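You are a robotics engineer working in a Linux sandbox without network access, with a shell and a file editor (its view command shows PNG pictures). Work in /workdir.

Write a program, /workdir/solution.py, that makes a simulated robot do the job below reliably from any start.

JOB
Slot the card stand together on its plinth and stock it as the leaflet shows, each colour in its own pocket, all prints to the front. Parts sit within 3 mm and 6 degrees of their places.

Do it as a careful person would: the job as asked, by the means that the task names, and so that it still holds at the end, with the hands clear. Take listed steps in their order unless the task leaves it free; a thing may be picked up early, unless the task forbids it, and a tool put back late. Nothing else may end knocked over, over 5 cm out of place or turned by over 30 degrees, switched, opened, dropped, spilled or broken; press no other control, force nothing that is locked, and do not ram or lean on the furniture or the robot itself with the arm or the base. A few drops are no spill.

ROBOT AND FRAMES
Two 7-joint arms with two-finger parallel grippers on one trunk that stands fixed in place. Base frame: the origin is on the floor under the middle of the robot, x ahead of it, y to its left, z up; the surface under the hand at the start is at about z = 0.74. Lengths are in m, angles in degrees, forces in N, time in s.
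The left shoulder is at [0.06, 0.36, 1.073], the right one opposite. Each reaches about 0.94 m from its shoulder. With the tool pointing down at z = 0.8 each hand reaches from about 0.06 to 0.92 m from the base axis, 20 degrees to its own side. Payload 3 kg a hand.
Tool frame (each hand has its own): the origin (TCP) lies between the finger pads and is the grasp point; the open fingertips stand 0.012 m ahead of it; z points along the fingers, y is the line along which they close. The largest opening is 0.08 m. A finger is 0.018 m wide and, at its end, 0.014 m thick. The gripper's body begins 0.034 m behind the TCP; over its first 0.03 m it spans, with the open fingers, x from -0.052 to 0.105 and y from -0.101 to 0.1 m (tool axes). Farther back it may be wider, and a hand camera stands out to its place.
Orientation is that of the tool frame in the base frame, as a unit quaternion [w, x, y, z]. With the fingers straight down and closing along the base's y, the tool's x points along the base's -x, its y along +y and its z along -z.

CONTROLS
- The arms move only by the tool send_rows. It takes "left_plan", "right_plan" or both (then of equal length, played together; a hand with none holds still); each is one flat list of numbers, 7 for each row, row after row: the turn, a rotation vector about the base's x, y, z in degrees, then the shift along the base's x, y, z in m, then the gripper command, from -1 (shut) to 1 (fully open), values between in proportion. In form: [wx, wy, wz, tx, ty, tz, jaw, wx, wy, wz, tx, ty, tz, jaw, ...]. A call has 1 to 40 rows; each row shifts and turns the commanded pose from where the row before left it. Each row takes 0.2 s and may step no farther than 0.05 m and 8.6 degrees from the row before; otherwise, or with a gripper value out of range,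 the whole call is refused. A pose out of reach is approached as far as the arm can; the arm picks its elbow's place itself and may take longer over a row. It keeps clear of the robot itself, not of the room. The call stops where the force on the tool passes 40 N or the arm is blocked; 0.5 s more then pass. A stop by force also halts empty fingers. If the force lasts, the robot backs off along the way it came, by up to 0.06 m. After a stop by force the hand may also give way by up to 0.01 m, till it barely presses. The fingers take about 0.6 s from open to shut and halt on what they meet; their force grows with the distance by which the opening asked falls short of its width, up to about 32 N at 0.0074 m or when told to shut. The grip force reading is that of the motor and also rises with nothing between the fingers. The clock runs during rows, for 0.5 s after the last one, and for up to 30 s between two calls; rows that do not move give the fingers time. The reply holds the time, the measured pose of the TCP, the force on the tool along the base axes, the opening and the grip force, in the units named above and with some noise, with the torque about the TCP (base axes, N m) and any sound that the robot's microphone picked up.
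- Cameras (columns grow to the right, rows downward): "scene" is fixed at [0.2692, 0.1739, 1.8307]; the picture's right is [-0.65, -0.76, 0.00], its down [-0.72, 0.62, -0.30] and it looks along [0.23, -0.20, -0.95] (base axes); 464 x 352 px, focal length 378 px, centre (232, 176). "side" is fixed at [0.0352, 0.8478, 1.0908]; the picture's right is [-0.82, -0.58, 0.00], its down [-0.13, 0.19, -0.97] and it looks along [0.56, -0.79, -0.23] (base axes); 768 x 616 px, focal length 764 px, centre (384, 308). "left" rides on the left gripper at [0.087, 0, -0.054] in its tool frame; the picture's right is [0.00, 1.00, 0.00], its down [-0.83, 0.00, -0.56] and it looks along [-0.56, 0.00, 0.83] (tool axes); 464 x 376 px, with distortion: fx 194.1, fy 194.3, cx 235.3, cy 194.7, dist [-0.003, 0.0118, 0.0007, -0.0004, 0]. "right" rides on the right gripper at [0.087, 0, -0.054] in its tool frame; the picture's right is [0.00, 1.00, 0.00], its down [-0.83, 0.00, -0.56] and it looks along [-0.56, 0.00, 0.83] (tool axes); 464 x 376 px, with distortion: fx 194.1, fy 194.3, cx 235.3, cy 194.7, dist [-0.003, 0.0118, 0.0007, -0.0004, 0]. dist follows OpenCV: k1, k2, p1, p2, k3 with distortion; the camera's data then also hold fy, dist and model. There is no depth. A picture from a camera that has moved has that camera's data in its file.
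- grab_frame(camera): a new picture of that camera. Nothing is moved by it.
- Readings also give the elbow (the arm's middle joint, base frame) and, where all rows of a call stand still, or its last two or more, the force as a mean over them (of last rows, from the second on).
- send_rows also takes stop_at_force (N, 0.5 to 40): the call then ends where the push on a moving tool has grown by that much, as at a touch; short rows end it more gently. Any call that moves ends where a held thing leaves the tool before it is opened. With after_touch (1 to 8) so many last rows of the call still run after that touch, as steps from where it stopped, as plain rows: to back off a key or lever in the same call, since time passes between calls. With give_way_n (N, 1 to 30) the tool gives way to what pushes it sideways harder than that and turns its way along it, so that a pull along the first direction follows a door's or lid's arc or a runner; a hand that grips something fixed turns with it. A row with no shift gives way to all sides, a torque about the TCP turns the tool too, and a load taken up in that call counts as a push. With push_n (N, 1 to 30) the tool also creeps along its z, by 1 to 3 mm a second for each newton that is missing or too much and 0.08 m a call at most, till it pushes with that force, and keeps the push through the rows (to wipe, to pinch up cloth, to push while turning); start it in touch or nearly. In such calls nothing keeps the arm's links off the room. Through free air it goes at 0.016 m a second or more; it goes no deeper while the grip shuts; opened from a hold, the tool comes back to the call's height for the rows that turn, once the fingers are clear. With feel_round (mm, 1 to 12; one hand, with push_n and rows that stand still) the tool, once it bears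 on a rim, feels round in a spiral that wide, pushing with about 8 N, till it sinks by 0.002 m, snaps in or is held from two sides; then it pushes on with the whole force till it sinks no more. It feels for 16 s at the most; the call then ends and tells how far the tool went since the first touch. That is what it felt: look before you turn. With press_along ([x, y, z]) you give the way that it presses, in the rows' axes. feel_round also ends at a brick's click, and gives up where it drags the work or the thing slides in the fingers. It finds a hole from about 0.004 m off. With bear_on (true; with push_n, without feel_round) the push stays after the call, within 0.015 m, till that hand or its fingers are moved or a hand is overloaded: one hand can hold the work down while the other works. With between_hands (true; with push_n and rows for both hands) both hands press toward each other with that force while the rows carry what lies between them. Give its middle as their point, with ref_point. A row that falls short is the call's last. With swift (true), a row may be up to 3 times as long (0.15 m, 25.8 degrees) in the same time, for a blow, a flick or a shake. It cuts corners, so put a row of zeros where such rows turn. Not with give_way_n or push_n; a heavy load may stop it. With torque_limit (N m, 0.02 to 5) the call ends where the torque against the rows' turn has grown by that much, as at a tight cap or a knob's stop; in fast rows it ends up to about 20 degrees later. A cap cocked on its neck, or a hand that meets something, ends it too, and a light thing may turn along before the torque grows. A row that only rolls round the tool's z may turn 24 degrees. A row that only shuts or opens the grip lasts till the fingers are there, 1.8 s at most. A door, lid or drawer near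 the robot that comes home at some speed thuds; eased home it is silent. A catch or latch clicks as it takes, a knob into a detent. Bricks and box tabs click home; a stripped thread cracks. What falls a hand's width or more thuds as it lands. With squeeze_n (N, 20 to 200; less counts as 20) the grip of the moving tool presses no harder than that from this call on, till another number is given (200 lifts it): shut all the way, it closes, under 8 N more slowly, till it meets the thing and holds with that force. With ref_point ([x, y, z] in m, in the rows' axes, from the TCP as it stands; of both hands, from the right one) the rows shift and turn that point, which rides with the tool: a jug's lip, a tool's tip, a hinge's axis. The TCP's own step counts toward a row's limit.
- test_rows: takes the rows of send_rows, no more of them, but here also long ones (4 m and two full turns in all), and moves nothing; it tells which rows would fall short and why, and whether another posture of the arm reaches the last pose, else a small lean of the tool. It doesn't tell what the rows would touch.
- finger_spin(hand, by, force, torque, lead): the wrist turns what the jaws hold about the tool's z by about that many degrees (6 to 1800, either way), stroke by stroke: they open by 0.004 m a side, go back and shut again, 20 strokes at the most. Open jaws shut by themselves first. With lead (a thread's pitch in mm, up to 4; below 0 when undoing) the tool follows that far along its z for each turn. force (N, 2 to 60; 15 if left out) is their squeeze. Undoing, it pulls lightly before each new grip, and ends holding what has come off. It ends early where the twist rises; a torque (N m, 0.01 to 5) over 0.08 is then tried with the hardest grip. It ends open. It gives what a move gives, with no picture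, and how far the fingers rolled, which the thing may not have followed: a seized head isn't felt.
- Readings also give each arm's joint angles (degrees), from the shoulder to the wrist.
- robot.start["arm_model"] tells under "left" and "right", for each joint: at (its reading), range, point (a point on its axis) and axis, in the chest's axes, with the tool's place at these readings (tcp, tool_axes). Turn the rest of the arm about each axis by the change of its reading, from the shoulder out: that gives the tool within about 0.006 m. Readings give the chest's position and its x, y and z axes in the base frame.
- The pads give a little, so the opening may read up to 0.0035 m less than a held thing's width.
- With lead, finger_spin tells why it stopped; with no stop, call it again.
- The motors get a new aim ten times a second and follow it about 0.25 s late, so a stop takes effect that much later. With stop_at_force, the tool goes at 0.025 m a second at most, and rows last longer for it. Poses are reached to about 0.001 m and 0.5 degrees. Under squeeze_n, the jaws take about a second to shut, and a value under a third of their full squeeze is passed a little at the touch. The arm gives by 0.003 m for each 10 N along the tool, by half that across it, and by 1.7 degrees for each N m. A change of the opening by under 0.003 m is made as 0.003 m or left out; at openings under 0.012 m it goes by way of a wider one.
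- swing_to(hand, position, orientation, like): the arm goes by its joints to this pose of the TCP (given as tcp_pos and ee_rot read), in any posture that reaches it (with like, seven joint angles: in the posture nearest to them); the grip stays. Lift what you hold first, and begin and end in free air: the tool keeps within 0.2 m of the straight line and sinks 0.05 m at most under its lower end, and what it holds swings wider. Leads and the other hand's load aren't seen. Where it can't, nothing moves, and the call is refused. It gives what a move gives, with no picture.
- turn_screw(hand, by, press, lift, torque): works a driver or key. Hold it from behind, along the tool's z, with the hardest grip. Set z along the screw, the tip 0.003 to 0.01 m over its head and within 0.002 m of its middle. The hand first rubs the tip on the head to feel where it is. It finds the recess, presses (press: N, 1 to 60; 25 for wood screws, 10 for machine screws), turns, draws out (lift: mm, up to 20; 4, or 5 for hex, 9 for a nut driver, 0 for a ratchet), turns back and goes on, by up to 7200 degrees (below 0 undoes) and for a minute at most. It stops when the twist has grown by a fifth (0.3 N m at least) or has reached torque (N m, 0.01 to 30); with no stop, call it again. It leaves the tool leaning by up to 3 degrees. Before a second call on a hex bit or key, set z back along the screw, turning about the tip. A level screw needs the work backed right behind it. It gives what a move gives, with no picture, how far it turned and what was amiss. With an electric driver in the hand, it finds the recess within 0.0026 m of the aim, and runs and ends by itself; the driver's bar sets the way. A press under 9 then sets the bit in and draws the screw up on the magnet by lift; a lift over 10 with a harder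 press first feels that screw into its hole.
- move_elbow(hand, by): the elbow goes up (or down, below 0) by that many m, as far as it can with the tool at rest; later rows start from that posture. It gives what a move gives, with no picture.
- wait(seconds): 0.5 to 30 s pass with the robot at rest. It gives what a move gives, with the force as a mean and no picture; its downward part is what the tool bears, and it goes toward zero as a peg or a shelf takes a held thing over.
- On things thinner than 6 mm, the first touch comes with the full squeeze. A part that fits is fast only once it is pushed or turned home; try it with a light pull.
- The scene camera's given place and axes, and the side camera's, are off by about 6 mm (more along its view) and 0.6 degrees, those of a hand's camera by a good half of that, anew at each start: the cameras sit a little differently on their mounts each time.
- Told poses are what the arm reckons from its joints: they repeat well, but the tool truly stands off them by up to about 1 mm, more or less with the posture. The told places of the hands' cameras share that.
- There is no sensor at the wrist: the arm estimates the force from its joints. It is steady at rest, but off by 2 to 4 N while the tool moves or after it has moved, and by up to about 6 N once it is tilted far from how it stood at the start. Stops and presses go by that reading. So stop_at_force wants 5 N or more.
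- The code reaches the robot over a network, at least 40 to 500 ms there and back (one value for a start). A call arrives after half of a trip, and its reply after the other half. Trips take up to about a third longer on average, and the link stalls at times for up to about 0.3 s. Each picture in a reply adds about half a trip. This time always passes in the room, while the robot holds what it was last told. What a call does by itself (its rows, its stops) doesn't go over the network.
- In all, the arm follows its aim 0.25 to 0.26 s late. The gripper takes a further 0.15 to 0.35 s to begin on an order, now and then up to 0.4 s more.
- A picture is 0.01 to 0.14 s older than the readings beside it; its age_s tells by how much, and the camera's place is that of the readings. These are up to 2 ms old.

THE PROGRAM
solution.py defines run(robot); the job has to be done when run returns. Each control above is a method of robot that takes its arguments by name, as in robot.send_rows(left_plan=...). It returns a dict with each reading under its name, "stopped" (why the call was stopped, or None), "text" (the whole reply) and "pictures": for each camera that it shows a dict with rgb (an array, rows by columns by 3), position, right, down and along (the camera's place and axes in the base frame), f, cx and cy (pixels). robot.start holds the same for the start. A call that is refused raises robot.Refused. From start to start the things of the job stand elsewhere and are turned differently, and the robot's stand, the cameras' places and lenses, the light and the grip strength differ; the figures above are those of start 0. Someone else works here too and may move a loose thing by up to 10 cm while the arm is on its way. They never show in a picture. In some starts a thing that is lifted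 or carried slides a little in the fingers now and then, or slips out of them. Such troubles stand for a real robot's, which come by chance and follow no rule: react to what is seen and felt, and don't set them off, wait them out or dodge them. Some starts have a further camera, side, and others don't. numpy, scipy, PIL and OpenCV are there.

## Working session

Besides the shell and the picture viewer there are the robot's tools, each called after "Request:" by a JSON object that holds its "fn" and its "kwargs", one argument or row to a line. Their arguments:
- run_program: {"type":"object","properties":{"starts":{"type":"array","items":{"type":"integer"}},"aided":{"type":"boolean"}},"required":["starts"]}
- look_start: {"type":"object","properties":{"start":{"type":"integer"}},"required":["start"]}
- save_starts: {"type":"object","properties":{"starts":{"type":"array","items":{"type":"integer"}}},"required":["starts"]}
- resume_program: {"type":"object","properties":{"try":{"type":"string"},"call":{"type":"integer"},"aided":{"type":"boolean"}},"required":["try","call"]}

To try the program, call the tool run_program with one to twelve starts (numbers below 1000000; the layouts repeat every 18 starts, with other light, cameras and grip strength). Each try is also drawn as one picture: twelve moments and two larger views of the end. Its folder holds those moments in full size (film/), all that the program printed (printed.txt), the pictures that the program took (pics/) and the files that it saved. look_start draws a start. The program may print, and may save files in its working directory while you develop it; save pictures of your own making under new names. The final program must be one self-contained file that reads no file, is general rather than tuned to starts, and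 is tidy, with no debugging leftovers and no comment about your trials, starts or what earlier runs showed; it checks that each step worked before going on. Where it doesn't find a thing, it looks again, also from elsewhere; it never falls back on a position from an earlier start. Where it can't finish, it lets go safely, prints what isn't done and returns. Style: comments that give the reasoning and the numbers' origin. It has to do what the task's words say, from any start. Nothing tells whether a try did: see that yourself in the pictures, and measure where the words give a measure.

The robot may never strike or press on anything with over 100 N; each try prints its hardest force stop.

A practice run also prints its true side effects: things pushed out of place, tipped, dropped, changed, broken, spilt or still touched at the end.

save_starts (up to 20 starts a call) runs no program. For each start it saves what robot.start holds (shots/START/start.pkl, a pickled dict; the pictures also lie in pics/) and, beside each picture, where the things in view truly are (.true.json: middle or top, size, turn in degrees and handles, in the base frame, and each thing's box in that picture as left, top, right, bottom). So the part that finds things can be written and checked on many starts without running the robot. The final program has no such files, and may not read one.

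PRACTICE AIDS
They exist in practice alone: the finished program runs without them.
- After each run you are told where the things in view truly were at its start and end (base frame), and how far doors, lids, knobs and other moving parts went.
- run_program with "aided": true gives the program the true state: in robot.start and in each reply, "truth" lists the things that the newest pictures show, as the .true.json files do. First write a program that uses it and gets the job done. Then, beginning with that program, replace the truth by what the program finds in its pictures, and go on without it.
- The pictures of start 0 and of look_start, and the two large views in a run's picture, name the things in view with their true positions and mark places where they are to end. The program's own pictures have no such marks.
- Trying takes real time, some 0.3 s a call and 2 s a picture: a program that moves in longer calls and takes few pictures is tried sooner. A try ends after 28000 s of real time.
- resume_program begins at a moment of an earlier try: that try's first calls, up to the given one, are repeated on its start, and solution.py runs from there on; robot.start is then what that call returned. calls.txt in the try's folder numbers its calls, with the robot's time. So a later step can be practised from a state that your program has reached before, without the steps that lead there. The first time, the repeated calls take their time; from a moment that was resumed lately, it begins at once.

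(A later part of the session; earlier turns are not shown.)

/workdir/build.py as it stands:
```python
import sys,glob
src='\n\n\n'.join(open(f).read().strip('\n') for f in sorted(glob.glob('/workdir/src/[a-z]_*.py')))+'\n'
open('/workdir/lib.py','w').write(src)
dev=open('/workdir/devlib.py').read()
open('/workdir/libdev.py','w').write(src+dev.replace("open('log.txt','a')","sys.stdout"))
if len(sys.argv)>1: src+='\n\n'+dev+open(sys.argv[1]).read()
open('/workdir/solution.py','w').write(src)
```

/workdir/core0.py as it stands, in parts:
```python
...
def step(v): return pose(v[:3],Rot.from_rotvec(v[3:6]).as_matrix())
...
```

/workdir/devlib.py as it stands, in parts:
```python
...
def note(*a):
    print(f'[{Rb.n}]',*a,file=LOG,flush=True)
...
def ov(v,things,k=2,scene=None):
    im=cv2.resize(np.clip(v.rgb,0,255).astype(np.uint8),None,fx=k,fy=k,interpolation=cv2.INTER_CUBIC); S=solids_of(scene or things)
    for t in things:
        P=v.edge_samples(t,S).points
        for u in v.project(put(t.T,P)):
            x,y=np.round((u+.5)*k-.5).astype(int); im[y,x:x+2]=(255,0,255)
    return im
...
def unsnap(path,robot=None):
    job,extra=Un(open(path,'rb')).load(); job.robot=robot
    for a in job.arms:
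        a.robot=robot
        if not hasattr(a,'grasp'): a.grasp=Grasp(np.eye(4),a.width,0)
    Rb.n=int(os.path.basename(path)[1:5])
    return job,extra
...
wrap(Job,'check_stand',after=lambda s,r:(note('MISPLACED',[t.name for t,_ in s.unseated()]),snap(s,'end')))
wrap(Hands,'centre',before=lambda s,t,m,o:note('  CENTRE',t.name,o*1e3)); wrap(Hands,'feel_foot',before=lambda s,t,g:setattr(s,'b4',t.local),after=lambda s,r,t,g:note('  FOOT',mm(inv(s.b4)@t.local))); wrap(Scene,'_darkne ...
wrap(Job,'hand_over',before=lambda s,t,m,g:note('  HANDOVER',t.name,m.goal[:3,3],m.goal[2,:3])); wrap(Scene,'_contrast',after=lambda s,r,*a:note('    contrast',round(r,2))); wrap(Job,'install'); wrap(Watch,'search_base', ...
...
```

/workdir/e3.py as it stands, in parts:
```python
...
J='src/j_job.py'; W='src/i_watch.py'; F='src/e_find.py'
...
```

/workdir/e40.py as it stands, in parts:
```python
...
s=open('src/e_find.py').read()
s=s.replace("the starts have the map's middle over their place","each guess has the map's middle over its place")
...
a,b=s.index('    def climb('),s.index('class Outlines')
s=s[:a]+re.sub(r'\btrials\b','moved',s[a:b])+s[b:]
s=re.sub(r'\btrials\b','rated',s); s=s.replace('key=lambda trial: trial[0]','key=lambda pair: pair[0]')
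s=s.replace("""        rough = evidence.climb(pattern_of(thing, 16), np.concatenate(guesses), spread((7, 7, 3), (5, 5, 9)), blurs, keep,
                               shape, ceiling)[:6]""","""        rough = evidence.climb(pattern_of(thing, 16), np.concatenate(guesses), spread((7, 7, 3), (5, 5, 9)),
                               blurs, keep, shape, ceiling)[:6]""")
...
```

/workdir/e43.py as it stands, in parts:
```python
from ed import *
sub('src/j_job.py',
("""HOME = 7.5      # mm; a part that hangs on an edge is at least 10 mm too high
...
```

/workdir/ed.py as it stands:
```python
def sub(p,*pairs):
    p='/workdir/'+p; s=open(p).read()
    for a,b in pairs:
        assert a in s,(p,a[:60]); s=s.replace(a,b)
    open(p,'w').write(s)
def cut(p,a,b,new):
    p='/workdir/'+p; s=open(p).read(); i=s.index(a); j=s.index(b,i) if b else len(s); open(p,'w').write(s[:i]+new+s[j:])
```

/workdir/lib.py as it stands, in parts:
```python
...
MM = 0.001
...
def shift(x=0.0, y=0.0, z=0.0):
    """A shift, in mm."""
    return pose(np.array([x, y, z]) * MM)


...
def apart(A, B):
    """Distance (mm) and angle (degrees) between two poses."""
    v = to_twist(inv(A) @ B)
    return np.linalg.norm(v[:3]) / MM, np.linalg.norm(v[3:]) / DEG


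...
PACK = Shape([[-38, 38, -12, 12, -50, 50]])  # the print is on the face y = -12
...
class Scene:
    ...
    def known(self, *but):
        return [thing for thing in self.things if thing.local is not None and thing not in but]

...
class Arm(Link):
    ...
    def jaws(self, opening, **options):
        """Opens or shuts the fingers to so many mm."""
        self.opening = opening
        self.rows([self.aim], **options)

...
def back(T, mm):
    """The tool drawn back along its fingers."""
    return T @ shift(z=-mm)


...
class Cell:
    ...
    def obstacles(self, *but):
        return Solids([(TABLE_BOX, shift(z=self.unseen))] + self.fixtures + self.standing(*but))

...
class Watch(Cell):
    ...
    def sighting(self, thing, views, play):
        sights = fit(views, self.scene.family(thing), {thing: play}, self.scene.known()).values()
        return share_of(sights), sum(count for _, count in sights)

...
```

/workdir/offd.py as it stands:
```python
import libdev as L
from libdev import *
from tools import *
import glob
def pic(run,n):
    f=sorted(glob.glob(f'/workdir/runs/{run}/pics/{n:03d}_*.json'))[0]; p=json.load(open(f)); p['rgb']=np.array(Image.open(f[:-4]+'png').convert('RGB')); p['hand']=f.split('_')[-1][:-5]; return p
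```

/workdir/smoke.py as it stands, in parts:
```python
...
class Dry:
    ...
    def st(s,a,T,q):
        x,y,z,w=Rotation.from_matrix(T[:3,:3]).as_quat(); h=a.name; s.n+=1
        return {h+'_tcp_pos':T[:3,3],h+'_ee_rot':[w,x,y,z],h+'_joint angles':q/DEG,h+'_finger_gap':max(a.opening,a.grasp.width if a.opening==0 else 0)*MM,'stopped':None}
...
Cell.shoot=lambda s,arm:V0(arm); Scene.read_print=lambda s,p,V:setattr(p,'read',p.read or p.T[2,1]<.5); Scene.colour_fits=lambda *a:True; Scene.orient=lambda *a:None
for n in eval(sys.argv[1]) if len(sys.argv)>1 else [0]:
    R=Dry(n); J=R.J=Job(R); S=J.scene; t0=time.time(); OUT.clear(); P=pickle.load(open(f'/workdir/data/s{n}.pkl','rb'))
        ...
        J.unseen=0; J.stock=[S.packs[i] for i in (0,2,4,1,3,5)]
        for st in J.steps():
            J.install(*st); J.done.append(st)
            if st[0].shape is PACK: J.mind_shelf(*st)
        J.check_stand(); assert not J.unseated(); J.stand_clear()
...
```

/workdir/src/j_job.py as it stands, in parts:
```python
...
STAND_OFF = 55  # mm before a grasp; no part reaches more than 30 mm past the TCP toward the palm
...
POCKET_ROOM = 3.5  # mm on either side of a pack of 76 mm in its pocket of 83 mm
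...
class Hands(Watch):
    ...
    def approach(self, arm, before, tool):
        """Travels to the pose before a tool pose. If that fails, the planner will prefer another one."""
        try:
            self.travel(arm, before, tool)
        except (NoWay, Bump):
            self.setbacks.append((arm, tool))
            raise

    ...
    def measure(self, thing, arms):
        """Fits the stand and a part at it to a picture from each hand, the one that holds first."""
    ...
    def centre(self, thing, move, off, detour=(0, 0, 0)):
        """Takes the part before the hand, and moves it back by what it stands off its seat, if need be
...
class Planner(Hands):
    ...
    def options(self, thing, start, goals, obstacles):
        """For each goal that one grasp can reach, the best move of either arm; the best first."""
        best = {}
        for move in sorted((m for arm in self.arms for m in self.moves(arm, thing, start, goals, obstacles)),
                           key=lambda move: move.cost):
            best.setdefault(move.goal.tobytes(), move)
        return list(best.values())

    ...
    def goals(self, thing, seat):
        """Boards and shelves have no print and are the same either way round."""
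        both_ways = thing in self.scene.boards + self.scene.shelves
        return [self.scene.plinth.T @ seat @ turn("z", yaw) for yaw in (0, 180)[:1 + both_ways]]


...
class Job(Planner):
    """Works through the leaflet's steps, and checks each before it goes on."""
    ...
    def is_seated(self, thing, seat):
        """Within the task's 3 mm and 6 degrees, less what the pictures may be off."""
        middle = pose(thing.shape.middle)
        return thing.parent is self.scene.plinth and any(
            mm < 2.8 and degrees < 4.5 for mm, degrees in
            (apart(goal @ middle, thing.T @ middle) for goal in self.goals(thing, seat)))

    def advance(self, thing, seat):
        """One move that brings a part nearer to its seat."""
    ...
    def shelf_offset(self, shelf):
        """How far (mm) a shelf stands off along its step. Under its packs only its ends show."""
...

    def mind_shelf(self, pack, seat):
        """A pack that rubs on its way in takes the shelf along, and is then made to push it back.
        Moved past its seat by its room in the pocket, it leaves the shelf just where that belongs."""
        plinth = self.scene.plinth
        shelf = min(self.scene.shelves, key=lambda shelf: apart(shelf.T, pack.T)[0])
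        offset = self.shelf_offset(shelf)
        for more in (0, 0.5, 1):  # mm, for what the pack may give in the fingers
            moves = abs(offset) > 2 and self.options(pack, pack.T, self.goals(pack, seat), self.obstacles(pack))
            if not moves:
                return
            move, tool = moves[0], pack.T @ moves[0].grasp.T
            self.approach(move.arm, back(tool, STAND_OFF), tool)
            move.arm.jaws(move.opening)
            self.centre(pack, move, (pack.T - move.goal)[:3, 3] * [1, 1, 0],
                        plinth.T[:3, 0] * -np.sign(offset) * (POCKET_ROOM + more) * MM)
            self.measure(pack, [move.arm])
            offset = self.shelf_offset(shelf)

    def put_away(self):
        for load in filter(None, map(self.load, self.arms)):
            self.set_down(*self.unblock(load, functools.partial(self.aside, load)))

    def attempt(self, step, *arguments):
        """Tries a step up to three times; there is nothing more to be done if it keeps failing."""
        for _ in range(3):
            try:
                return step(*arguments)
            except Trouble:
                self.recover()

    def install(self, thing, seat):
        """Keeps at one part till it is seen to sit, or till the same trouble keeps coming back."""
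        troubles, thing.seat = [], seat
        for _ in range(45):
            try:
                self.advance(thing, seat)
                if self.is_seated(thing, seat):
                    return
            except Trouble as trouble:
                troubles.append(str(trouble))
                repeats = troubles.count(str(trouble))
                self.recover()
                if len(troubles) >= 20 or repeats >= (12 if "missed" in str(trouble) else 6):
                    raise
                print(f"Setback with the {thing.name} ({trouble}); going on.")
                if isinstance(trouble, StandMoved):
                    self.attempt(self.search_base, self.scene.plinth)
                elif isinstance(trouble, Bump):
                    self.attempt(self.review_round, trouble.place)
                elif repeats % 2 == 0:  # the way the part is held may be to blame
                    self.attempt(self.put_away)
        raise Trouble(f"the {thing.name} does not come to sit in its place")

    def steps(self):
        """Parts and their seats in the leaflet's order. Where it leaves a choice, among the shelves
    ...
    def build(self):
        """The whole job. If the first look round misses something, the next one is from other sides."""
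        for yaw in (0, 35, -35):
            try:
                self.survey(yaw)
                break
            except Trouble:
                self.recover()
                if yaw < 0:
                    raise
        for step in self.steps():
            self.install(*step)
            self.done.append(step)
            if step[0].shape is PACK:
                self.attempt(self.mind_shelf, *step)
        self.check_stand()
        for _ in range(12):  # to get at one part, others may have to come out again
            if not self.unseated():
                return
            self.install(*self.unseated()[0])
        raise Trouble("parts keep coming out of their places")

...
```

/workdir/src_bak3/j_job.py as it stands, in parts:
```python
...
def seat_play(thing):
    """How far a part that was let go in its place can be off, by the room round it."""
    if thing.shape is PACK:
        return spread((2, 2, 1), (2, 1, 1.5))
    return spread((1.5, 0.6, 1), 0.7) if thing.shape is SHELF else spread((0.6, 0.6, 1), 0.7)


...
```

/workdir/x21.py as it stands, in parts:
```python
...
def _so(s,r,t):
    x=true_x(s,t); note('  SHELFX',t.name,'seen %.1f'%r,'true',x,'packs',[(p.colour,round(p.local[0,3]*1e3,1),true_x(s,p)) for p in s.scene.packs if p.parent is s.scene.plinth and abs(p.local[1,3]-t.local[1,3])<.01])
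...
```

Request:
{"fn": "resume_program", "kwargs": {
  "try": "065_start182",
  "call": 389,
  "aided": true
}}

```text
start 182: the program ran to its end; ended at 1514 s after 350 calls; force stops 0; side effects: none; picture: runs/067_start182/film.png
truly, at the start (base frame, m): card stand plinth middle [0.618, -0.04, 0.748], turned -95.0 degrees; price sign middle [0.48, 0.283, 0.77], turned -70.0 degrees; low cross board middle [0.522, 0.298, 0.777], turned -70.0 degrees; cross board middle [0.564, 0.314, 0.792], turned -70.0 degrees; cross board middle [0.607, 0.329, 0.792], turned -70.0 degrees; tall cross board middle [0.649, 0.344, 0.797], turned -70.0 degrees; stepped cheek middle [0.691, 0.359, 0.802], turned -70.0 degrees; stepped cheek middle [0.734, 0.374, 0.802], turned -70.0 degrees; pocket shelf middle [0.455, -0.375, 0.778], turned -86.0 degrees; pocket shelf middle [0.504, -0.31, 0.778], turned -90.0 degrees; pocket shelf middle [0.572, -0.337, 0.778], turned -94.0 degrees; note card pack middle [0.796, -0.441, 0.79], turned -54.0 degrees; note card pack middle [0.804, -0.347, 0.79], turned 29.0 degrees; note card pack middle [0.622, -0.366, 0.798], turned -90.0 degrees; note card pack middle [0.813, -0.219, 0.768], turned 50.0 degrees; note card pack middle [0.678, -0.254, 0.798], turned -90.0 degrees
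truly, at the end (base frame, m): card stand plinth middle [0.618, -0.041, 0.748], turned -95.0 degrees; price sign middle [0.544, -0.034, 0.767], turned -95.0 degrees; low cross board middle [0.575, -0.037, 0.787], turned -95.0 degrees; cross board middle [0.611, -0.04, 0.802], turned -95.0 degrees; cross board middle [0.647, -0.044, 0.832], turned -95.0 degrees; tall cross board middle [0.683, -0.047, 0.867], turned -95.0 degrees; stepped cheek middle [0.622, -0.112, 0.799], turned -5.0 degrees; stepped cheek middle [0.635, 0.028, 0.799], turned -5.0 degrees; pocket shelf middle [0.629, -0.038, 0.842], turned 85.0 degrees; pocket shelf middle [0.664, -0.05, 0.872], turned -95.0 degrees; pocket shelf middle [0.593, -0.036, 0.812], turned -96.0 degrees; note card pack middle [0.598, 0.011, 0.837], turned -96.0 degrees; note card pack middle [0.588, -0.082, 0.837], turned -96.0 degrees; note card pack middle [0.634, 0.009, 0.867], turned -95.0 degrees; note card pack middle [0.626, -0.085, 0.867], turned -96.0 degrees; note card pack middle [0.669, -0.003, 0.897], turned -95.0 degrees
EXC TypeError('<lambda>() takes 4 positional arguments but 5 were given')
```

```bash
cd /workdir && grep -E "FORCE|SHELFX|CENTRE|TROUBLE|MIND|fit 1 .*shelf.*\| plinth|RIVAL|Error" runs/067_start182/log.txt | sed -E 's/fit 1 (plinth:[^ ]+ shelf [0-9]:[^ ]+).*/fit \1/' | cut -c1-170
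```

```text
[410]   RIVAL pink pack [-3.01 -0.36 -1.18  0.05 -1.31 -0.08]
[491]     fit 1 plinth:1.00/61 price sign:1.00/34 board 1:1.00/30 board 2:1.00/49 board 3:1.00/120 board 4:1.00/138 cheek 1:0.83/6 cheek 2:1.00/3 shelf 1:0.98/44 shelf 2:
[503]   FORCE pink pack 7
[511]   CENTRE pink pack [-0.49 -2.97 -0.  ]
[519] MIND pink pack
[523]     fit plinth:0.97/128 shelf 3:1.00/49
[523]   SHELFX shelf 3 seen -0.0 true -0.1 packs []
[538]     fit 1 plinth:0.92/78 price sign:1.00/23 board 1:0.80/10 board 2:0.93/14 board 3:1.00/69 board 4:1.00/92 cheek 1:1.00/3 cheek 2:0.00/0 shelf 1:0.18/22 shelf 2:0.
[549]   FORCE yellow pack -5
[557]   CENTRE yellow pack [-0.62  1.29  0.  ]
[565] MIND yellow pack
[569]     fit plinth:0.97/130 shelf 3:1.00/49
[569]   SHELFX shelf 3 seen -0.0 true -0.1 packs []
[588]     fit 1 plinth:1.00/28 price sign:1.00/17 board 1:1.00/1 board 2:1.00/27 board 3:1.00/54 board 4:1.00/134 cheek 1:0.00/0 cheek 2:0.00/0 shelf 1:0.67/3 shelf 2:0.9
[600]   FORCE blue pack 6
[608]   CENTRE blue pack [ 0.56 -1.59 -0.  ]
[616] MIND blue pack
[620]     fit plinth:0.94/129 shelf 2:0.95/62
[620]   SHELFX shelf 2 seen 0.0 true 0.5 packs []
[662]     fit 1 plinth:0.96/53 price sign:1.00/13 board 1:1.00/9 board 2:0.82/11 board 3:0.86/14 board 4:1.00/71 cheek 1:1.00/1 cheek 2:0.00/0 shelf 1:0.88/16 shelf 2:1.0
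[674]   FORCE red pack -7
[682]   CENTRE red pack [1.1  4.78 0.  ]
[690] MIND red pack
[694]     fit plinth:0.96/128 shelf 2:1.00/58
[694]   SHELFX shelf 2 seen 0.1 true 0.5 packs []
[710]     fit 1 plinth:1.00/1 price sign:1.00/6 board 1:0.00/1 board 2:1.00/1 board 3:0.97/30 board 4:1.00/31 cheek 1:0.75/4 cheek 2:0.00/0 shelf 1:0.50/2 shelf 2:0.87/46
[722]   FORCE green pack 5
[730] MIND green pack
[734]     fit plinth:0.95/131 shelf 2:1.00/51
[734]   SHELFX shelf 2 seen 3.6 true 4.6 packs [('green', np.float64(-43.1), np.float64(-42.8))]
TypeError: <lambda>() takes 4 positional arguments but 5 were given
TypeError: <lambda>() takes 4 positional arguments but 5 were given
```

```bash
cd /workdir && python - <<'EOF'
from ed import *
sub('src/j_job.py',("key=lambda shelf: apart(shelf.T, pack.T)[0])","key=lambda shelf: abs(shelf.seat - seat)[1, 3])"))
sub('devlib.py',("before=lambda s,t,m,o:note('  CENTRE',t.name,o*1e3)","before=lambda s,t,m,o,d=(0,0,0):note('  CENTRE',t.name,o*1e3,np.array(d)*1e3)"))
EOF
python build.py x21.py && cat > t42.py <<'EOF'
from offd import *
import sys
L.note=lambda *a:None
ims=[]
for f in sorted(glob.glob(f'/workdir/runs/{sys.argv[1]}/s*_m_shelf*.pkl')):
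    job,V=unsnap(f); S=job.scene
    if len(V)!=1 or not any(p.parent is S.plinth for p in S.packs): continue
    out=[]
    for shelf in sorted(S.shelves,key=lambda s:s.local[1,3]):
        L0=shelf.local.copy(); L1=L0.copy(); L1[0,3]=0; r=[]
        for x in (0,3,-3,6,-6):
            shelf.local=shift(x)@L1; s,c=job.sighting(shelf,V,seat_play(shelf)); r.append((round(shelf.local[0,3]/MM,1),round(s,2),int(c),shelf.local))
        shelf.local=max(r,key=lambda x:x[1])[3]
        print(f.split('/')[-1],shelf.name,' '.join('%4.1f:%.2f/%d'%x[:3] for x in r))
    ims.append(ov(V[0],S.shelves,1,S.known()))
ims=[cv2.resize(i,None,fx=1.3,fy=1.3) for i in ims[:6]]
while len(ims)%3: ims.append(ims[0]*0)
cv2.imwrite('/workdir/v/a.png',np.vstack([np.hstack(ims[i:i+3]) for i in range(0,len(ims),3)])[...,::-1])
EOF
python t42.py 067_start182
```

```text
s0523_m_shelf3.pkl shelf 1  3.1:0.93/41  3.4:0.93/41 -0.9:0.67/42  3.8:0.93/41 -1.6:0.71/45
s0523_m_shelf3.pkl shelf 3 -0.1:1.00/49  0.2:1.00/49 -0.4:1.00/50  4.9:0.59/44 -0.7:1.00/50
s0523_m_shelf3.pkl shelf 2  0.6:0.88/50  0.9:0.89/53  0.3:0.86/51  1.2:0.87/55 -0.3:0.80/40
s0569_m_shelf3.pkl shelf 1  1.7:0.45/22  2.4:0.37/19 -3.0:1.00/21  3.1:0.40/20 -3.4:0.95/20
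s0569_m_shelf3.pkl shelf 3 -0.1:1.00/49  0.2:1.00/49 -0.4:1.00/49  4.9:0.63/43 -0.8:1.00/47
s0569_m_shelf3.pkl shelf 2  0.8:0.86/50  1.2:0.90/50  0.4:0.82/49  5.2:0.55/49 -0.4:0.76/42
s0620_m_shelf2.pkl shelf 1 -2.6:1.00/16  2.3:0.58/19 -2.9:1.00/16  5.0:0.58/19 -3.1:1.00/16
s0620_m_shelf2.pkl shelf 3  3.4:0.91/54  3.6:0.91/54 -0.9:0.53/51  3.9:0.91/54 -1.6:0.58/50
s0620_m_shelf2.pkl shelf 2 -0.0:1.00/61  0.2:0.98/61 -0.2:1.00/61  5.0:0.71/65 -3.4:0.57/60
s0694_m_shelf2.pkl shelf 1 -2.7:0.93/28  2.3:0.50/28 -2.9:0.89/28  2.8:0.50/28 -3.2:0.93/28
s0694_m_shelf2.pkl shelf 3  0.3:0.48/23  1.0:0.44/27 -4.5:0.96/23  6.0:0.17/18 -4.8:1.00/20
s0694_m_shelf2.pkl shelf 2  0.1:1.00/51  0.3:1.00/51 -0.1:1.00/52  5.2:0.65/55 -0.4:1.00/48
s0734_m_shelf2.pkl shelf 1 -2.7:0.89/27  2.2:0.50/28 -2.9:0.89/28  8.7:0.31/26 -3.2:0.89/28
s0734_m_shelf2.pkl shelf 3  0.2:0.43/23  0.9:0.46/26 -4.6:1.00/20  5.9:0.30/20 -4.9:1.00/20
s0734_m_shelf2.pkl shelf 2  3.3:1.00/50  3.7:1.00/50 -1.5:0.59/41  4.0:1.00/50 -2.2:0.55/38
```

View /workdir/v/a.png

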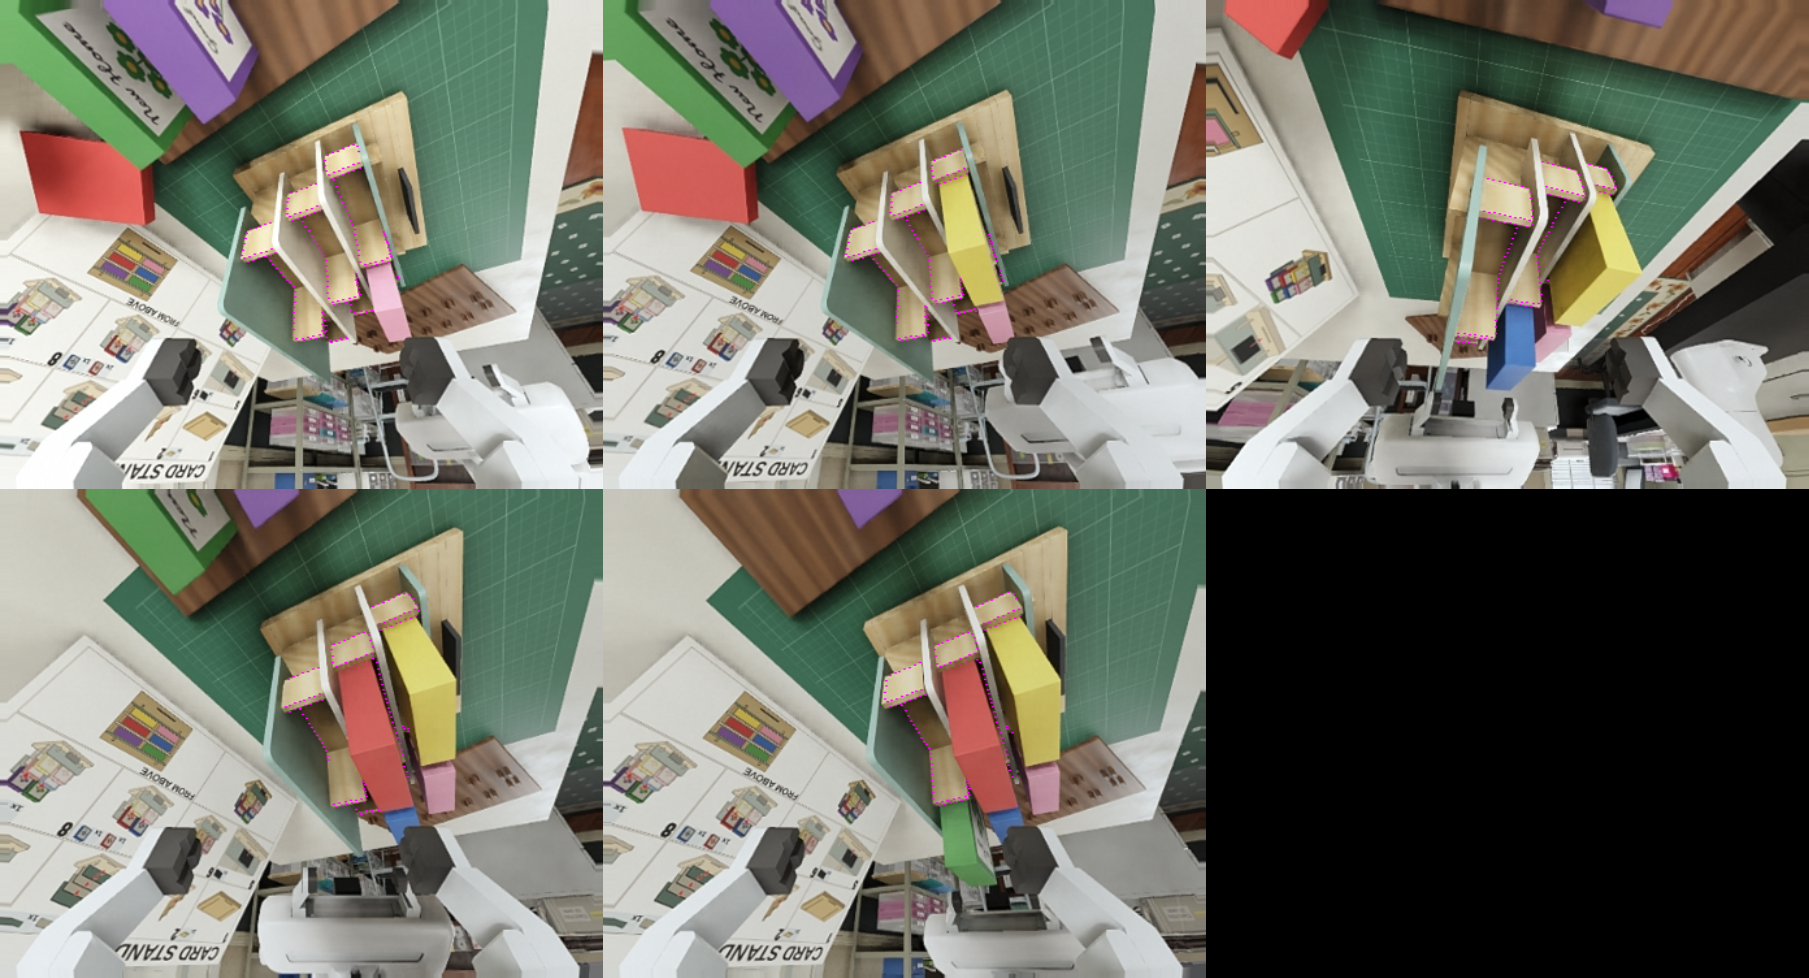

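```bash
cd /workdir && cat > e44.py <<'EOF'
from ed import *
sub('src/j_job.py',
("""            if step[0].shape is PACK:
                self.attempt(self.mind_shelf, *step)
""",""),
("""                self.advance(thing, seat)
                if self.is_seated(thing, seat):
""","""                self.advance(thing, seat)
                if thing.shape is PACK:
                    self.attempt(self.mind_shelf, thing, seat)
                if self.is_seated(thing, seat):
"""))
cut('src/j_job.py','    def mind_shelf','    def put_away','''    def mind_shelf(self, pack, seat):
        """A pack that rubs on its way in takes the shelf along, and is then made to push it back.
        Moved past its seat by its room in the pocket, it leaves the shelf just where that belongs."""
        if not self.is_seated(pack, seat):
            return
        shelf = min(self.scene.shelves, key=lambda shelf: abs(shelf.seat - seat)[1, 3])
        offset = self.shelf_offset(shelf)
        for give in (0, 0.5, 1):  # mm; how far the pack may turn in the fingers as it pushes
            # The view may make an offset up to 1 mm too small.
            moves = abs(offset) > 1.7 and self.options(pack, pack.T, self.goals(pack, seat), self.obstacles(pack))
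            if not moves:
                return
            move, tool = moves[0], pack.T @ moves[0].grasp.T
            self.approach(move.arm, back(tool, STAND_OFF), tool)
            move.arm.jaws(move.opening)
            self.centre(pack, move, (pack.T - move.goal)[:3, 3] * [1, 1, 0],
                        -np.sign(offset) * (POCKET_ROOM + give) * MM * move.goal[:3, 0])
            self.measure(pack, [move.arm])
            offset = self.shelf_offset(shelf)

''')
EOF
python e44.py && python - <<'EOF'
s=open('/workdir/smoke.py').read()
s=s.replace("for st in J.steps():\n            J.install(*st); J.done.append(st)\n            if st[0].shape is PACK: J.mind_shelf(*st)","for st in J.steps(): J.install(*st); J.done.append(st)")
s=s.replace("for n in eval(","_so=Job.shelf_offset; CNT=[0]\ndef so(s,t):\n    CNT[0]+=1; return _so(s,t)+3*(CNT[0]%2)\nJob.shelf_offset=so\nfor n in eval(")
open('/workdir/smoke.py','w').write(s)
EOF
python build.py x21.py && (timeout 550 python smoke.py "[0,5]" > v/p0.txt 2>&1 & timeout 550 python smoke.py "[9,14]" > v/p1.txt 2>&1; wait); cat v/p0.txt v/p1.txt | tail; grep -c CENTRE v/smoke{0,5,9,14}.txt; grep -h CENTRE v/smoke0.txt
```

```text
  File "/workdir/libdev.py", line 2413, in spots
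    places = places[scene.on_table(places) > 0.09]
                    ~~~~~~~~~~~~~~^^^^^^^^
  File "/workdir/libdev.py", line 993, in on_table
    return np.array([cv2.pointPolygonTest(self.table, (x, y), True) for x, y, _ in points.tolist()])
                     ~~~~~~~~~~~~~~~~~~~~^^^^^^^^^^^^^^^^^^^^^^^^^^
cv2.error: OpenCV(4.12.0) /io/opencv/modules/imgproc/src/geometry.cpp:105: error: (-215:Assertion failed) total >= 0 && (depth == CV_32S || depth == CV_32F) in function 'pointPolygonTest'

9 ok 475 calls [] [] 124
14 ok 473 calls [] [] 111
v/smoke0.txt:6
v/smoke5.txt:0
v/smoke9.txt:6
v/smoke14.txt:6
  CENTRE pink pack [0.01 0.05 0.  ] [0.23 3.49 0.  ]
  CENTRE yellow pack [0.01 0.05 0.  ] [0.23 3.49 0.  ]
  CENTRE red pack [0.01 0.05 0.  ] [0.23 3.49 0.  ]
  CENTRE blue pack [0.01 0.05 0.  ] [0.23 3.49 0.  ]
  CENTRE green pack [0.01 0.05 0.  ] [0.23 3.49 0.  ]
  CENTRE purple pack [0.01 0.05 0.  ] [0.23 3.49 0.  ]
```

```bash
cd /workdir && grep -n "self.table\|table = " src/*.py && sed -n '/def find_table/,/def on_tray/p' src/e_find.py | head -40
```

```text
src/e_find.py:6:    table = dict.fromkeys(NAMES, 0.0)
src/e_find.py:28:        self.tables = tuple(dict.fromkeys(table for _, _, table in patches))
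src/e_find.py:29:        self.layer = np.concatenate([np.full(len(p), self.tables.index(table)) for p, _, table in patches])
src/e_find.py:272:        self.table = None  # its outline
src/e_find.py:386:        self.table = cv2.convexHull(np.float32(np.concatenate([lattice[top > 0], *bases])[:, :2]))
src/e_find.py:390:        return np.array([cv2.pointPolygonTest(self.table, (x, y), True) for x, y, _ in points.tolist()])
src/e_find.py:444:        beyond = self.table is not None and self.on_table(put(thing.T, [shape.middle]))[0] < -0.12
    def find_table(self, views):
        """The outline round all wide areas that most views show white, or green for the mat."""
        lattice = np.insert(grid(self.REGION, 0.015), 2, TABLE, axis=2)
        bare, counts = [NAMES.index(name) for name in ("white", "pale", "mat")], 0
        for view, kinds in zip(views, Evidence(views, self.known()).kinds):
            masks = np.float32(np.stack([np.isin(kinds, bare), kinds != HIDDEN], 2))
            counts += cv2.remap(masks, np.float32(view.project(lattice)), None, cv2.INTER_NEAREST)
        # It takes three views at the least, and patches of 0.075 m each way.
        top = cv2.morphologyEx(np.uint8(counts[..., 0] >= 0.75 * (counts[..., 1] + 1)), cv2.MORPH_OPEN,
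                               np.ones((5, 5)), borderValue=0)
        bases = [put(base.T, base.shape.corners) for base in (self.tray, self.rack, self.plinth)]
        self.table = cv2.convexHull(np.float32(np.concatenate([lattice[top > 0], *bases])[:, :2]))

    def on_table(self, points):
        """How far inside the table's outline the points lie."""
        return np.array([cv2.pointPolygonTest(self.table, (x, y), True) for x, y, _ in points.tolist()])

    def on_tray(self, points):
```

Request:
{"fn": "run_program", "kwargs": {
  "starts": [182,157,160,163,166,169],
  "aided": true
}}

```text
start 182: the program ran to its end; ended at 1834 s after 884 calls; force stops 0; side effects: none; picture: runs/068_start182/film.png
truly, at the start (base frame, m): card stand plinth middle [0.618, -0.04, 0.748], turned -95.0 degrees; price sign middle [0.48, 0.283, 0.77], turned -70.0 degrees; low cross board middle [0.522, 0.298, 0.777], turned -70.0 degrees; cross board middle [0.564, 0.314, 0.792], turned -70.0 degrees; cross board middle [0.607, 0.329, 0.792], turned -70.0 degrees; tall cross board middle [0.649, 0.344, 0.797], turned -70.0 degrees; stepped cheek middle [0.691, 0.359, 0.802], turned -70.0 degrees; stepped cheek middle [0.734, 0.374, 0.802], turned -70.0 degrees; pocket shelf middle [0.455, -0.375, 0.778], turned -86.0 degrees; pocket shelf middle [0.504, -0.31, 0.778], turned -90.0 degrees; pocket shelf middle [0.572, -0.337, 0.778], turned -94.0 degrees; note card pack middle [0.796, -0.441, 0.79], turned -54.0 degrees; note card pack middle [0.804, -0.347, 0.79], turned 29.0 degrees; note card pack middle [0.622, -0.366, 0.798], turned -90.0 degrees; note card pack middle [0.813, -0.219, 0.768], turned 50.0 degrees; note card pack middle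 [0.678, -0.254, 0.798], turned -90.0 degrees
truly, at the end (base frame, m): card stand plinth middle [0.618, -0.041, 0.748], turned -95.0 degrees; price sign middle [0.544, -0.034, 0.767], turned -95.0 degrees; low cross board middle [0.575, -0.037, 0.787], turned -95.0 degrees; cross board middle [0.611, -0.04, 0.802], turned -95.0 degrees; cross board middle [0.647, -0.043, 0.832], turned -95.0 degrees; tall cross board middle [0.683, -0.046, 0.867], turned -96.0 degrees; stepped cheek middle [0.623, -0.111, 0.799], turned -5.0 degrees; stepped cheek middle [0.636, 0.028, 0.799], turned -5.0 degrees; pocket shelf middle [0.63, -0.041, 0.842], turned 85.0 degrees; pocket shelf middle [0.665, -0.044, 0.872], turned -96.0 degrees; pocket shelf middle [0.593, -0.037, 0.812], turned -96.0 degrees; note card pack middle [0.598, 0.006, 0.837], turned -95.0 degrees; note card pack middle [0.589, -0.082, 0.837], turned -97.0 degrees; note card pack middle [0.634, 0.001, 0.867], turned -97.0 degrees; note card pack middle [0.624, -0.084, 0.867], turned -95.0 degrees; note card pack middle [0.667, -0.002, 0.897], turned -96.0 degrees
The stand is built and stocked.

start 157: the program ran to its end; ended at 1631 s after 879 calls; force stops 0; side effects: none; picture: runs/068_start157/film.png
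truly, at the start (base frame, m): card stand plinth middle [0.516, 0.065, 0.748], turned -90.0 degrees; price sign middle [0.387, 0.319, 0.77], turned -77.0 degrees; low cross board middle [0.431, 0.329, 0.777], turned -77.0 degrees; cross board middle [0.475, 0.339, 0.792], turned -77.0 degrees; cross board middle [0.519, 0.349, 0.792], turned -77.0 degrees; tall cross board middle [0.563, 0.359, 0.797], turned -77.0 degrees; stepped cheek middle [0.607, 0.369, 0.802], turned -77.0 degrees; stepped cheek middle [0.65, 0.378, 0.802], turned -77.0 degrees; pocket shelf middle [0.304, -0.164, 0.774], turned -97.0 degrees; pocket shelf middle [0.404, -0.21, 0.778], turned -90.0 degrees; pocket shelf middle [0.463, -0.21, 0.778], turned -90.0 degrees; note card pack middle [0.598, -0.399, 0.752], turned -133.0 degrees; note card pack middle [0.701, -0.143, 0.768], turned -89.0 degrees; note card pack middle [0.522, -0.266, 0.798], turned -90.0 degrees; note card pack middle [0.733, -0.25, 0.79], turned 60.0 degrees; note card pack middle [0.578, -0.154, 0.798], turned -90.0 degrees
truly, at the end (base frame, m): card stand plinth middle [0.516, 0.065, 0.748], turned -90.0 degrees; price sign middle [0.442, 0.065, 0.767], turned -90.0 degrees; low cross board middle [0.473, 0.065, 0.787], turned -90.0 degrees; cross board middle [0.509, 0.065, 0.802], turned -90.0 degrees; cross board middle [0.545, 0.065, 0.832], turned -90.0 degrees; tall cross board middle [0.581, 0.065, 0.867], turned -89.0 degrees; stepped cheek middle [0.528, -0.005, 0.799], turned 0.0 degrees; stepped cheek middle [0.527, 0.135, 0.799], turned 0.0 degrees; pocket shelf middle [0.564, 0.066, 0.872], turned 91.0 degrees; pocket shelf middle [0.528, 0.063, 0.842], turned 90.0 degrees; pocket shelf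 middle [0.491, 0.065, 0.812], turned -90.0 degrees; note card pack middle [0.492, 0.11, 0.837], turned -90.0 degrees; note card pack middle [0.492, 0.021, 0.837], turned -90.0 degrees; note card pack middle [0.529, 0.108, 0.867], turned -90.0 degrees; note card pack middle [0.529, 0.022, 0.867], turned -89.0 degrees; note card pack middle [0.563, 0.111, 0.897], turned -89.0 degrees
The stand is built and stocked.

start 160: the program ran to its end; ended at 1473 s after 802 calls; force stops 0; side effects: none; picture: runs/068_start160/film.png
truly, at the start (base frame, m): card stand plinth middle [0.468, -0.022, 0.748], turned -87.0 degrees; price sign middle [0.31, 0.227, 0.77], turned -75.0 degrees; low cross board middle [0.353, 0.239, 0.777], turned -75.0 degrees; cross board middle [0.397, 0.25, 0.792], turned -75.0 degrees; cross board middle [0.44, 0.262, 0.792], turned -75.0 degrees; tall cross board middle [0.484, 0.273, 0.797], turned -75.0 degrees; stepped cheek middle [0.527, 0.285, 0.802], turned -75.0 degrees; stepped cheek middle [0.571, 0.296, 0.802], turned -75.0 degrees; pocket shelf middle [0.276, -0.261, 0.778], turned -106.0 degrees; pocket shelf middle [0.349, -0.305, 0.778], turned -92.0 degrees; pocket shelf middle [0.418, -0.359, 0.778], turned -88.0 degrees; note card pack middle [0.543, -0.391, 0.798], turned -30.0 degrees; note card pack middle [0.593, -0.31, 0.798], turned 3.0 degrees; note card pack middle [0.467, -0.457, 0.795], turned -102.0 degrees; note card pack middle [0.698, -0.323, 0.79], turned 22.0 degrees; note card pack middle [0.54, -0.221, 0.798], turned 142.0 degrees
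truly, at the end (base frame, m): card stand plinth middle [0.468, -0.022, 0.748], turned -88.0 degrees; price sign middle [0.394, -0.025, 0.767], turned -88.0 degrees; low cross board middle [0.425, -0.024, 0.787], turned -88.0 degrees; cross board middle [0.461, -0.022, 0.802], turned -88.0 degrees; cross board middle [0.497, -0.021, 0.832], turned -88.0 degrees; tall cross board middle [0.534, -0.019, 0.867], turned -88.0 degrees; stepped cheek middle [0.482, -0.092, 0.799], turned 2.0 degrees; stepped cheek middle [0.477, 0.048, 0.799], turned 2.0 degrees; pocket shelf middle [0.516, -0.018, 0.872], turned 92.0 degrees; pocket shelf middle [0.479, -0.024, 0.842], turned 93.0 degrees; pocket shelf middle [0.444, -0.025, 0.812], turned -87.0 degrees; note card pack middle [0.44, 0.018, 0.837], turned -87.0 degrees; note card pack middle [0.445, -0.066, 0.837], turned -87.0 degrees; note card pack middle [0.477, 0.021, 0.867], turned -87.0 degrees; note card pack middle [0.48, -0.066, 0.867], turned -87.0 degrees; note card pack middle [0.513, 0.025, 0.897], turned -88.0 degrees
The stand is built and stocked.

start 163: the program ran to its end; ended at 1747 s after 916 calls; force stops 0; side effects: none; picture: runs/068_start163/film.png
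truly, at the start (base frame, m): card stand plinth middle [0.528, -0.066, 0.748], turned -90.0 degrees; price sign middle [0.383, 0.251, 0.77], turned -96.0 degrees; low cross board middle [0.428, 0.246, 0.777], turned -96.0 degrees; cross board middle [0.473, 0.241, 0.792], turned -96.0 degrees; cross board middle [0.518, 0.236, 0.792], turned -96.0 degrees; tall cross board middle [0.562, 0.231, 0.797], turned -96.0 degrees; stepped cheek middle [0.607, 0.226, 0.802], turned -96.0 degrees; stepped cheek middle [0.652, 0.221, 0.802], turned -96.0 degrees; pocket shelf middle [0.345, -0.36, 0.778], turned -90.0 degrees; pocket shelf middle [0.404, -0.36, 0.778], turned -90.0 degrees; pocket shelf middle [0.463, -0.36, 0.778], turned -90.0 degrees; note card pack middle [0.624, -0.543, 0.752], turned -2.0 degrees; note card pack middle [0.701, -0.405, 0.79], turned 46.0 degrees; note card pack middle [0.525, -0.472, 0.798], turned 75.0 degrees; note card pack middle [0.791, -0.304, 0.79], turned 0.0 degrees; note card pack middle [0.578, -0.304, 0.798], turned -90.0 degrees
truly, at the end (base frame, m): card stand plinth middle [0.524, -0.066, 0.748], turned -90.0 degrees; price sign middle [0.45, -0.066, 0.767], turned -90.0 degrees; low cross board middle [0.481, -0.066, 0.787], turned 90.0 degrees; cross board middle [0.517, -0.066, 0.802], turned -90.0 degrees; cross board middle [0.553, -0.066, 0.832], turned -90.0 degrees; tall cross board middle [0.589, -0.066, 0.867], turned -90.0 degrees; stepped cheek middle [0.535, -0.136, 0.799], turned 0.0 degrees; stepped cheek middle [0.535, 0.004, 0.799], turned 0.0 degrees; pocket shelf middle [0.5, -0.067, 0.812], turned 89.0 degrees; pocket shelf middle [0.571, -0.069, 0.872], turned 90.0 degrees; pocket shelf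 middle [0.536, -0.065, 0.842], turned -90.0 degrees; note card pack middle [0.499, -0.023, 0.837], turned -91.0 degrees; note card pack middle [0.498, -0.112, 0.837], turned -91.0 degrees; note card pack middle [0.536, -0.022, 0.867], turned -90.0 degrees; note card pack middle [0.535, -0.111, 0.867], turned -90.0 degrees; note card pack middle [0.57, -0.025, 0.897], turned -88.0 degrees
Setback with the cheek 2 (stopped in row 4 (left hand): the held thing left the tool); going on.
The stand is built and stocked.

start 166: the program ran to its end; ended at 3108 s after 1411 calls; force stops 0; side effects: none; picture: runs/068_start166/film.png
truly, at the start (base frame, m): card stand plinth middle [0.472, -0.012, 0.748], turned -88.0 degrees; price sign middle [0.31, 0.23, 0.77], turned -78.0 degrees; low cross board middle [0.354, 0.239, 0.777], turned -78.0 degrees; cross board middle [0.398, 0.248, 0.792], turned -78.0 degrees; cross board middle [0.442, 0.258, 0.792], turned -78.0 degrees; tall cross board middle [0.486, 0.267, 0.797], turned -78.0 degrees; stepped cheek middle [0.53, 0.276, 0.802], turned -78.0 degrees; stepped cheek middle [0.574, 0.285, 0.802], turned -78.0 degrees; pocket shelf middle [0.293, -0.37, 0.778], turned 79.0 degrees; pocket shelf middle [0.359, -0.321, 0.778], turned -90.0 degrees; pocket shelf middle [0.418, -0.322, 0.778], turned -90.0 degrees; note card pack middle [0.615, -0.512, 0.752], turned -136.0 degrees; note card pack middle [0.678, -0.275, 0.752], turned 70.0 degrees; note card pack middle [0.476, -0.378, 0.798], turned -90.0 degrees; note card pack middle [0.675, -0.382, 0.752], turned 69.0 degrees; note card pack middle [0.53, -0.204, 0.798], turned 104.0 degrees
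truly, at the end (base frame, m): card stand plinth middle [0.472, -0.014, 0.748], turned -88.0 degrees; price sign middle [0.398, -0.017, 0.767], turned -88.0 degrees; low cross board middle [0.43, -0.015, 0.787], turned -88.0 degrees; cross board middle [0.466, -0.014, 0.802], turned -88.0 degrees; cross board middle [0.501, -0.013, 0.832], turned -88.0 degrees; tall cross board middle [0.537, -0.011, 0.867], turned -88.0 degrees; stepped cheek middle [0.486, -0.083, 0.799], turned 2.0 degrees; stepped cheek middle [0.481, 0.057, 0.799], turned 2.0 degrees; pocket shelf middle [0.448, -0.014, 0.812], turned -88.0 degrees; pocket shelf middle [0.52, -0.011, 0.872], turned 92.0 degrees; pocket shelf middle [0.484, -0.014, 0.842], turned 92.0 degrees; note card pack middle [0.445, 0.03, 0.837], turned -88.0 degrees; note card pack middle [0.449, -0.058, 0.837], turned -88.0 degrees; note card pack middle [0.482, 0.031, 0.867], turned -88.0 degrees; note card pack middle [0.486, -0.056, 0.867], turned -87.0 degrees; note card pack middle [0.518, 0.032, 0.897], turned -88.0 degrees
Setback with the cheek 2 (stopped in row 3 (left hand): the held thing left the tool); going on.
Setback with the board 1 (the board 1 does not go in); going on.
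The stand is built and stocked.

start 169: the program ran to its end; ended at 1622 s after 891 calls; force stops 0; side effects: none; picture: runs/068_start169/film.png
truly, at the start (base frame, m): card stand plinth middle [0.458, -0.002, 0.748], turned -102.0 degrees; price sign middle [0.315, 0.293, 0.77], turned -76.0 degrees; low cross board middle [0.358, 0.304, 0.777], turned -76.0 degrees; cross board middle [0.402, 0.314, 0.792], turned -76.0 degrees; cross board middle [0.446, 0.325, 0.792], turned -76.0 degrees; tall cross board middle [0.489, 0.336, 0.797], turned -76.0 degrees; stepped cheek middle [0.533, 0.347, 0.802], turned -76.0 degrees; stepped cheek middle [0.577, 0.357, 0.802], turned -76.0 degrees; pocket shelf middle [0.295, -0.31, 0.778], turned -90.0 degrees; pocket shelf middle [0.354, -0.31, 0.778], turned -90.0 degrees; pocket shelf middle [0.413, -0.31, 0.778], turned -90.0 degrees; note card pack middle [0.539, -0.397, 0.798], turned 96.0 degrees; note card pack middle [0.587, -0.335, 0.798], turned -81.0 degrees; note card pack middle [0.472, -0.366, 0.798], turned -90.0 degrees; note card pack middle [0.738, -0.367, 0.79], turned 32.0 degrees; note card pack middle [0.528, -0.254, 0.798], turned -90.0 degrees
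truly, at the end (base frame, m): card stand plinth middle [0.458, -0.002, 0.748], turned -102.0 degrees; price sign middle [0.385, 0.013, 0.767], turned -102.0 degrees; low cross board middle [0.416, 0.007, 0.787], turned -102.0 degrees; cross board middle [0.451, -0.001, 0.802], turned -102.0 degrees; cross board middle [0.487, -0.009, 0.832], turned -102.0 degrees; tall cross board middle [0.522, -0.016, 0.867], turned -102.0 degrees; stepped cheek middle [0.454, -0.073, 0.799], turned -12.0 degrees; stepped cheek middle [0.484, 0.064, 0.799], turned -12.0 degrees; pocket shelf middle [0.469, -0.006, 0.842], turned 78.0 degrees; pocket shelf middle [0.504, -0.015, 0.872], turned 78.0 degrees; pocket shelf middle [0.434, 0.003, 0.812], turned -102.0 degrees; note card pack middle [0.443, 0.047, 0.837], turned -102.0 degrees; note card pack middle [0.424, -0.04, 0.837], turned -102.0 degrees; note card pack middle [0.478, 0.037, 0.867], turned -102.0 degrees; note card pack middle [0.459, -0.049, 0.867], turned -101.0 degrees; note card pack middle [0.514, 0.03, 0.897], turned -102.0 degrees
Setback with the price sign (there is no free way for the right hand); going on.
Setback with the yellow pack (stopped in row 4 (right hand): the held thing left the tool); going on.
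The stand is built and stocked.
```

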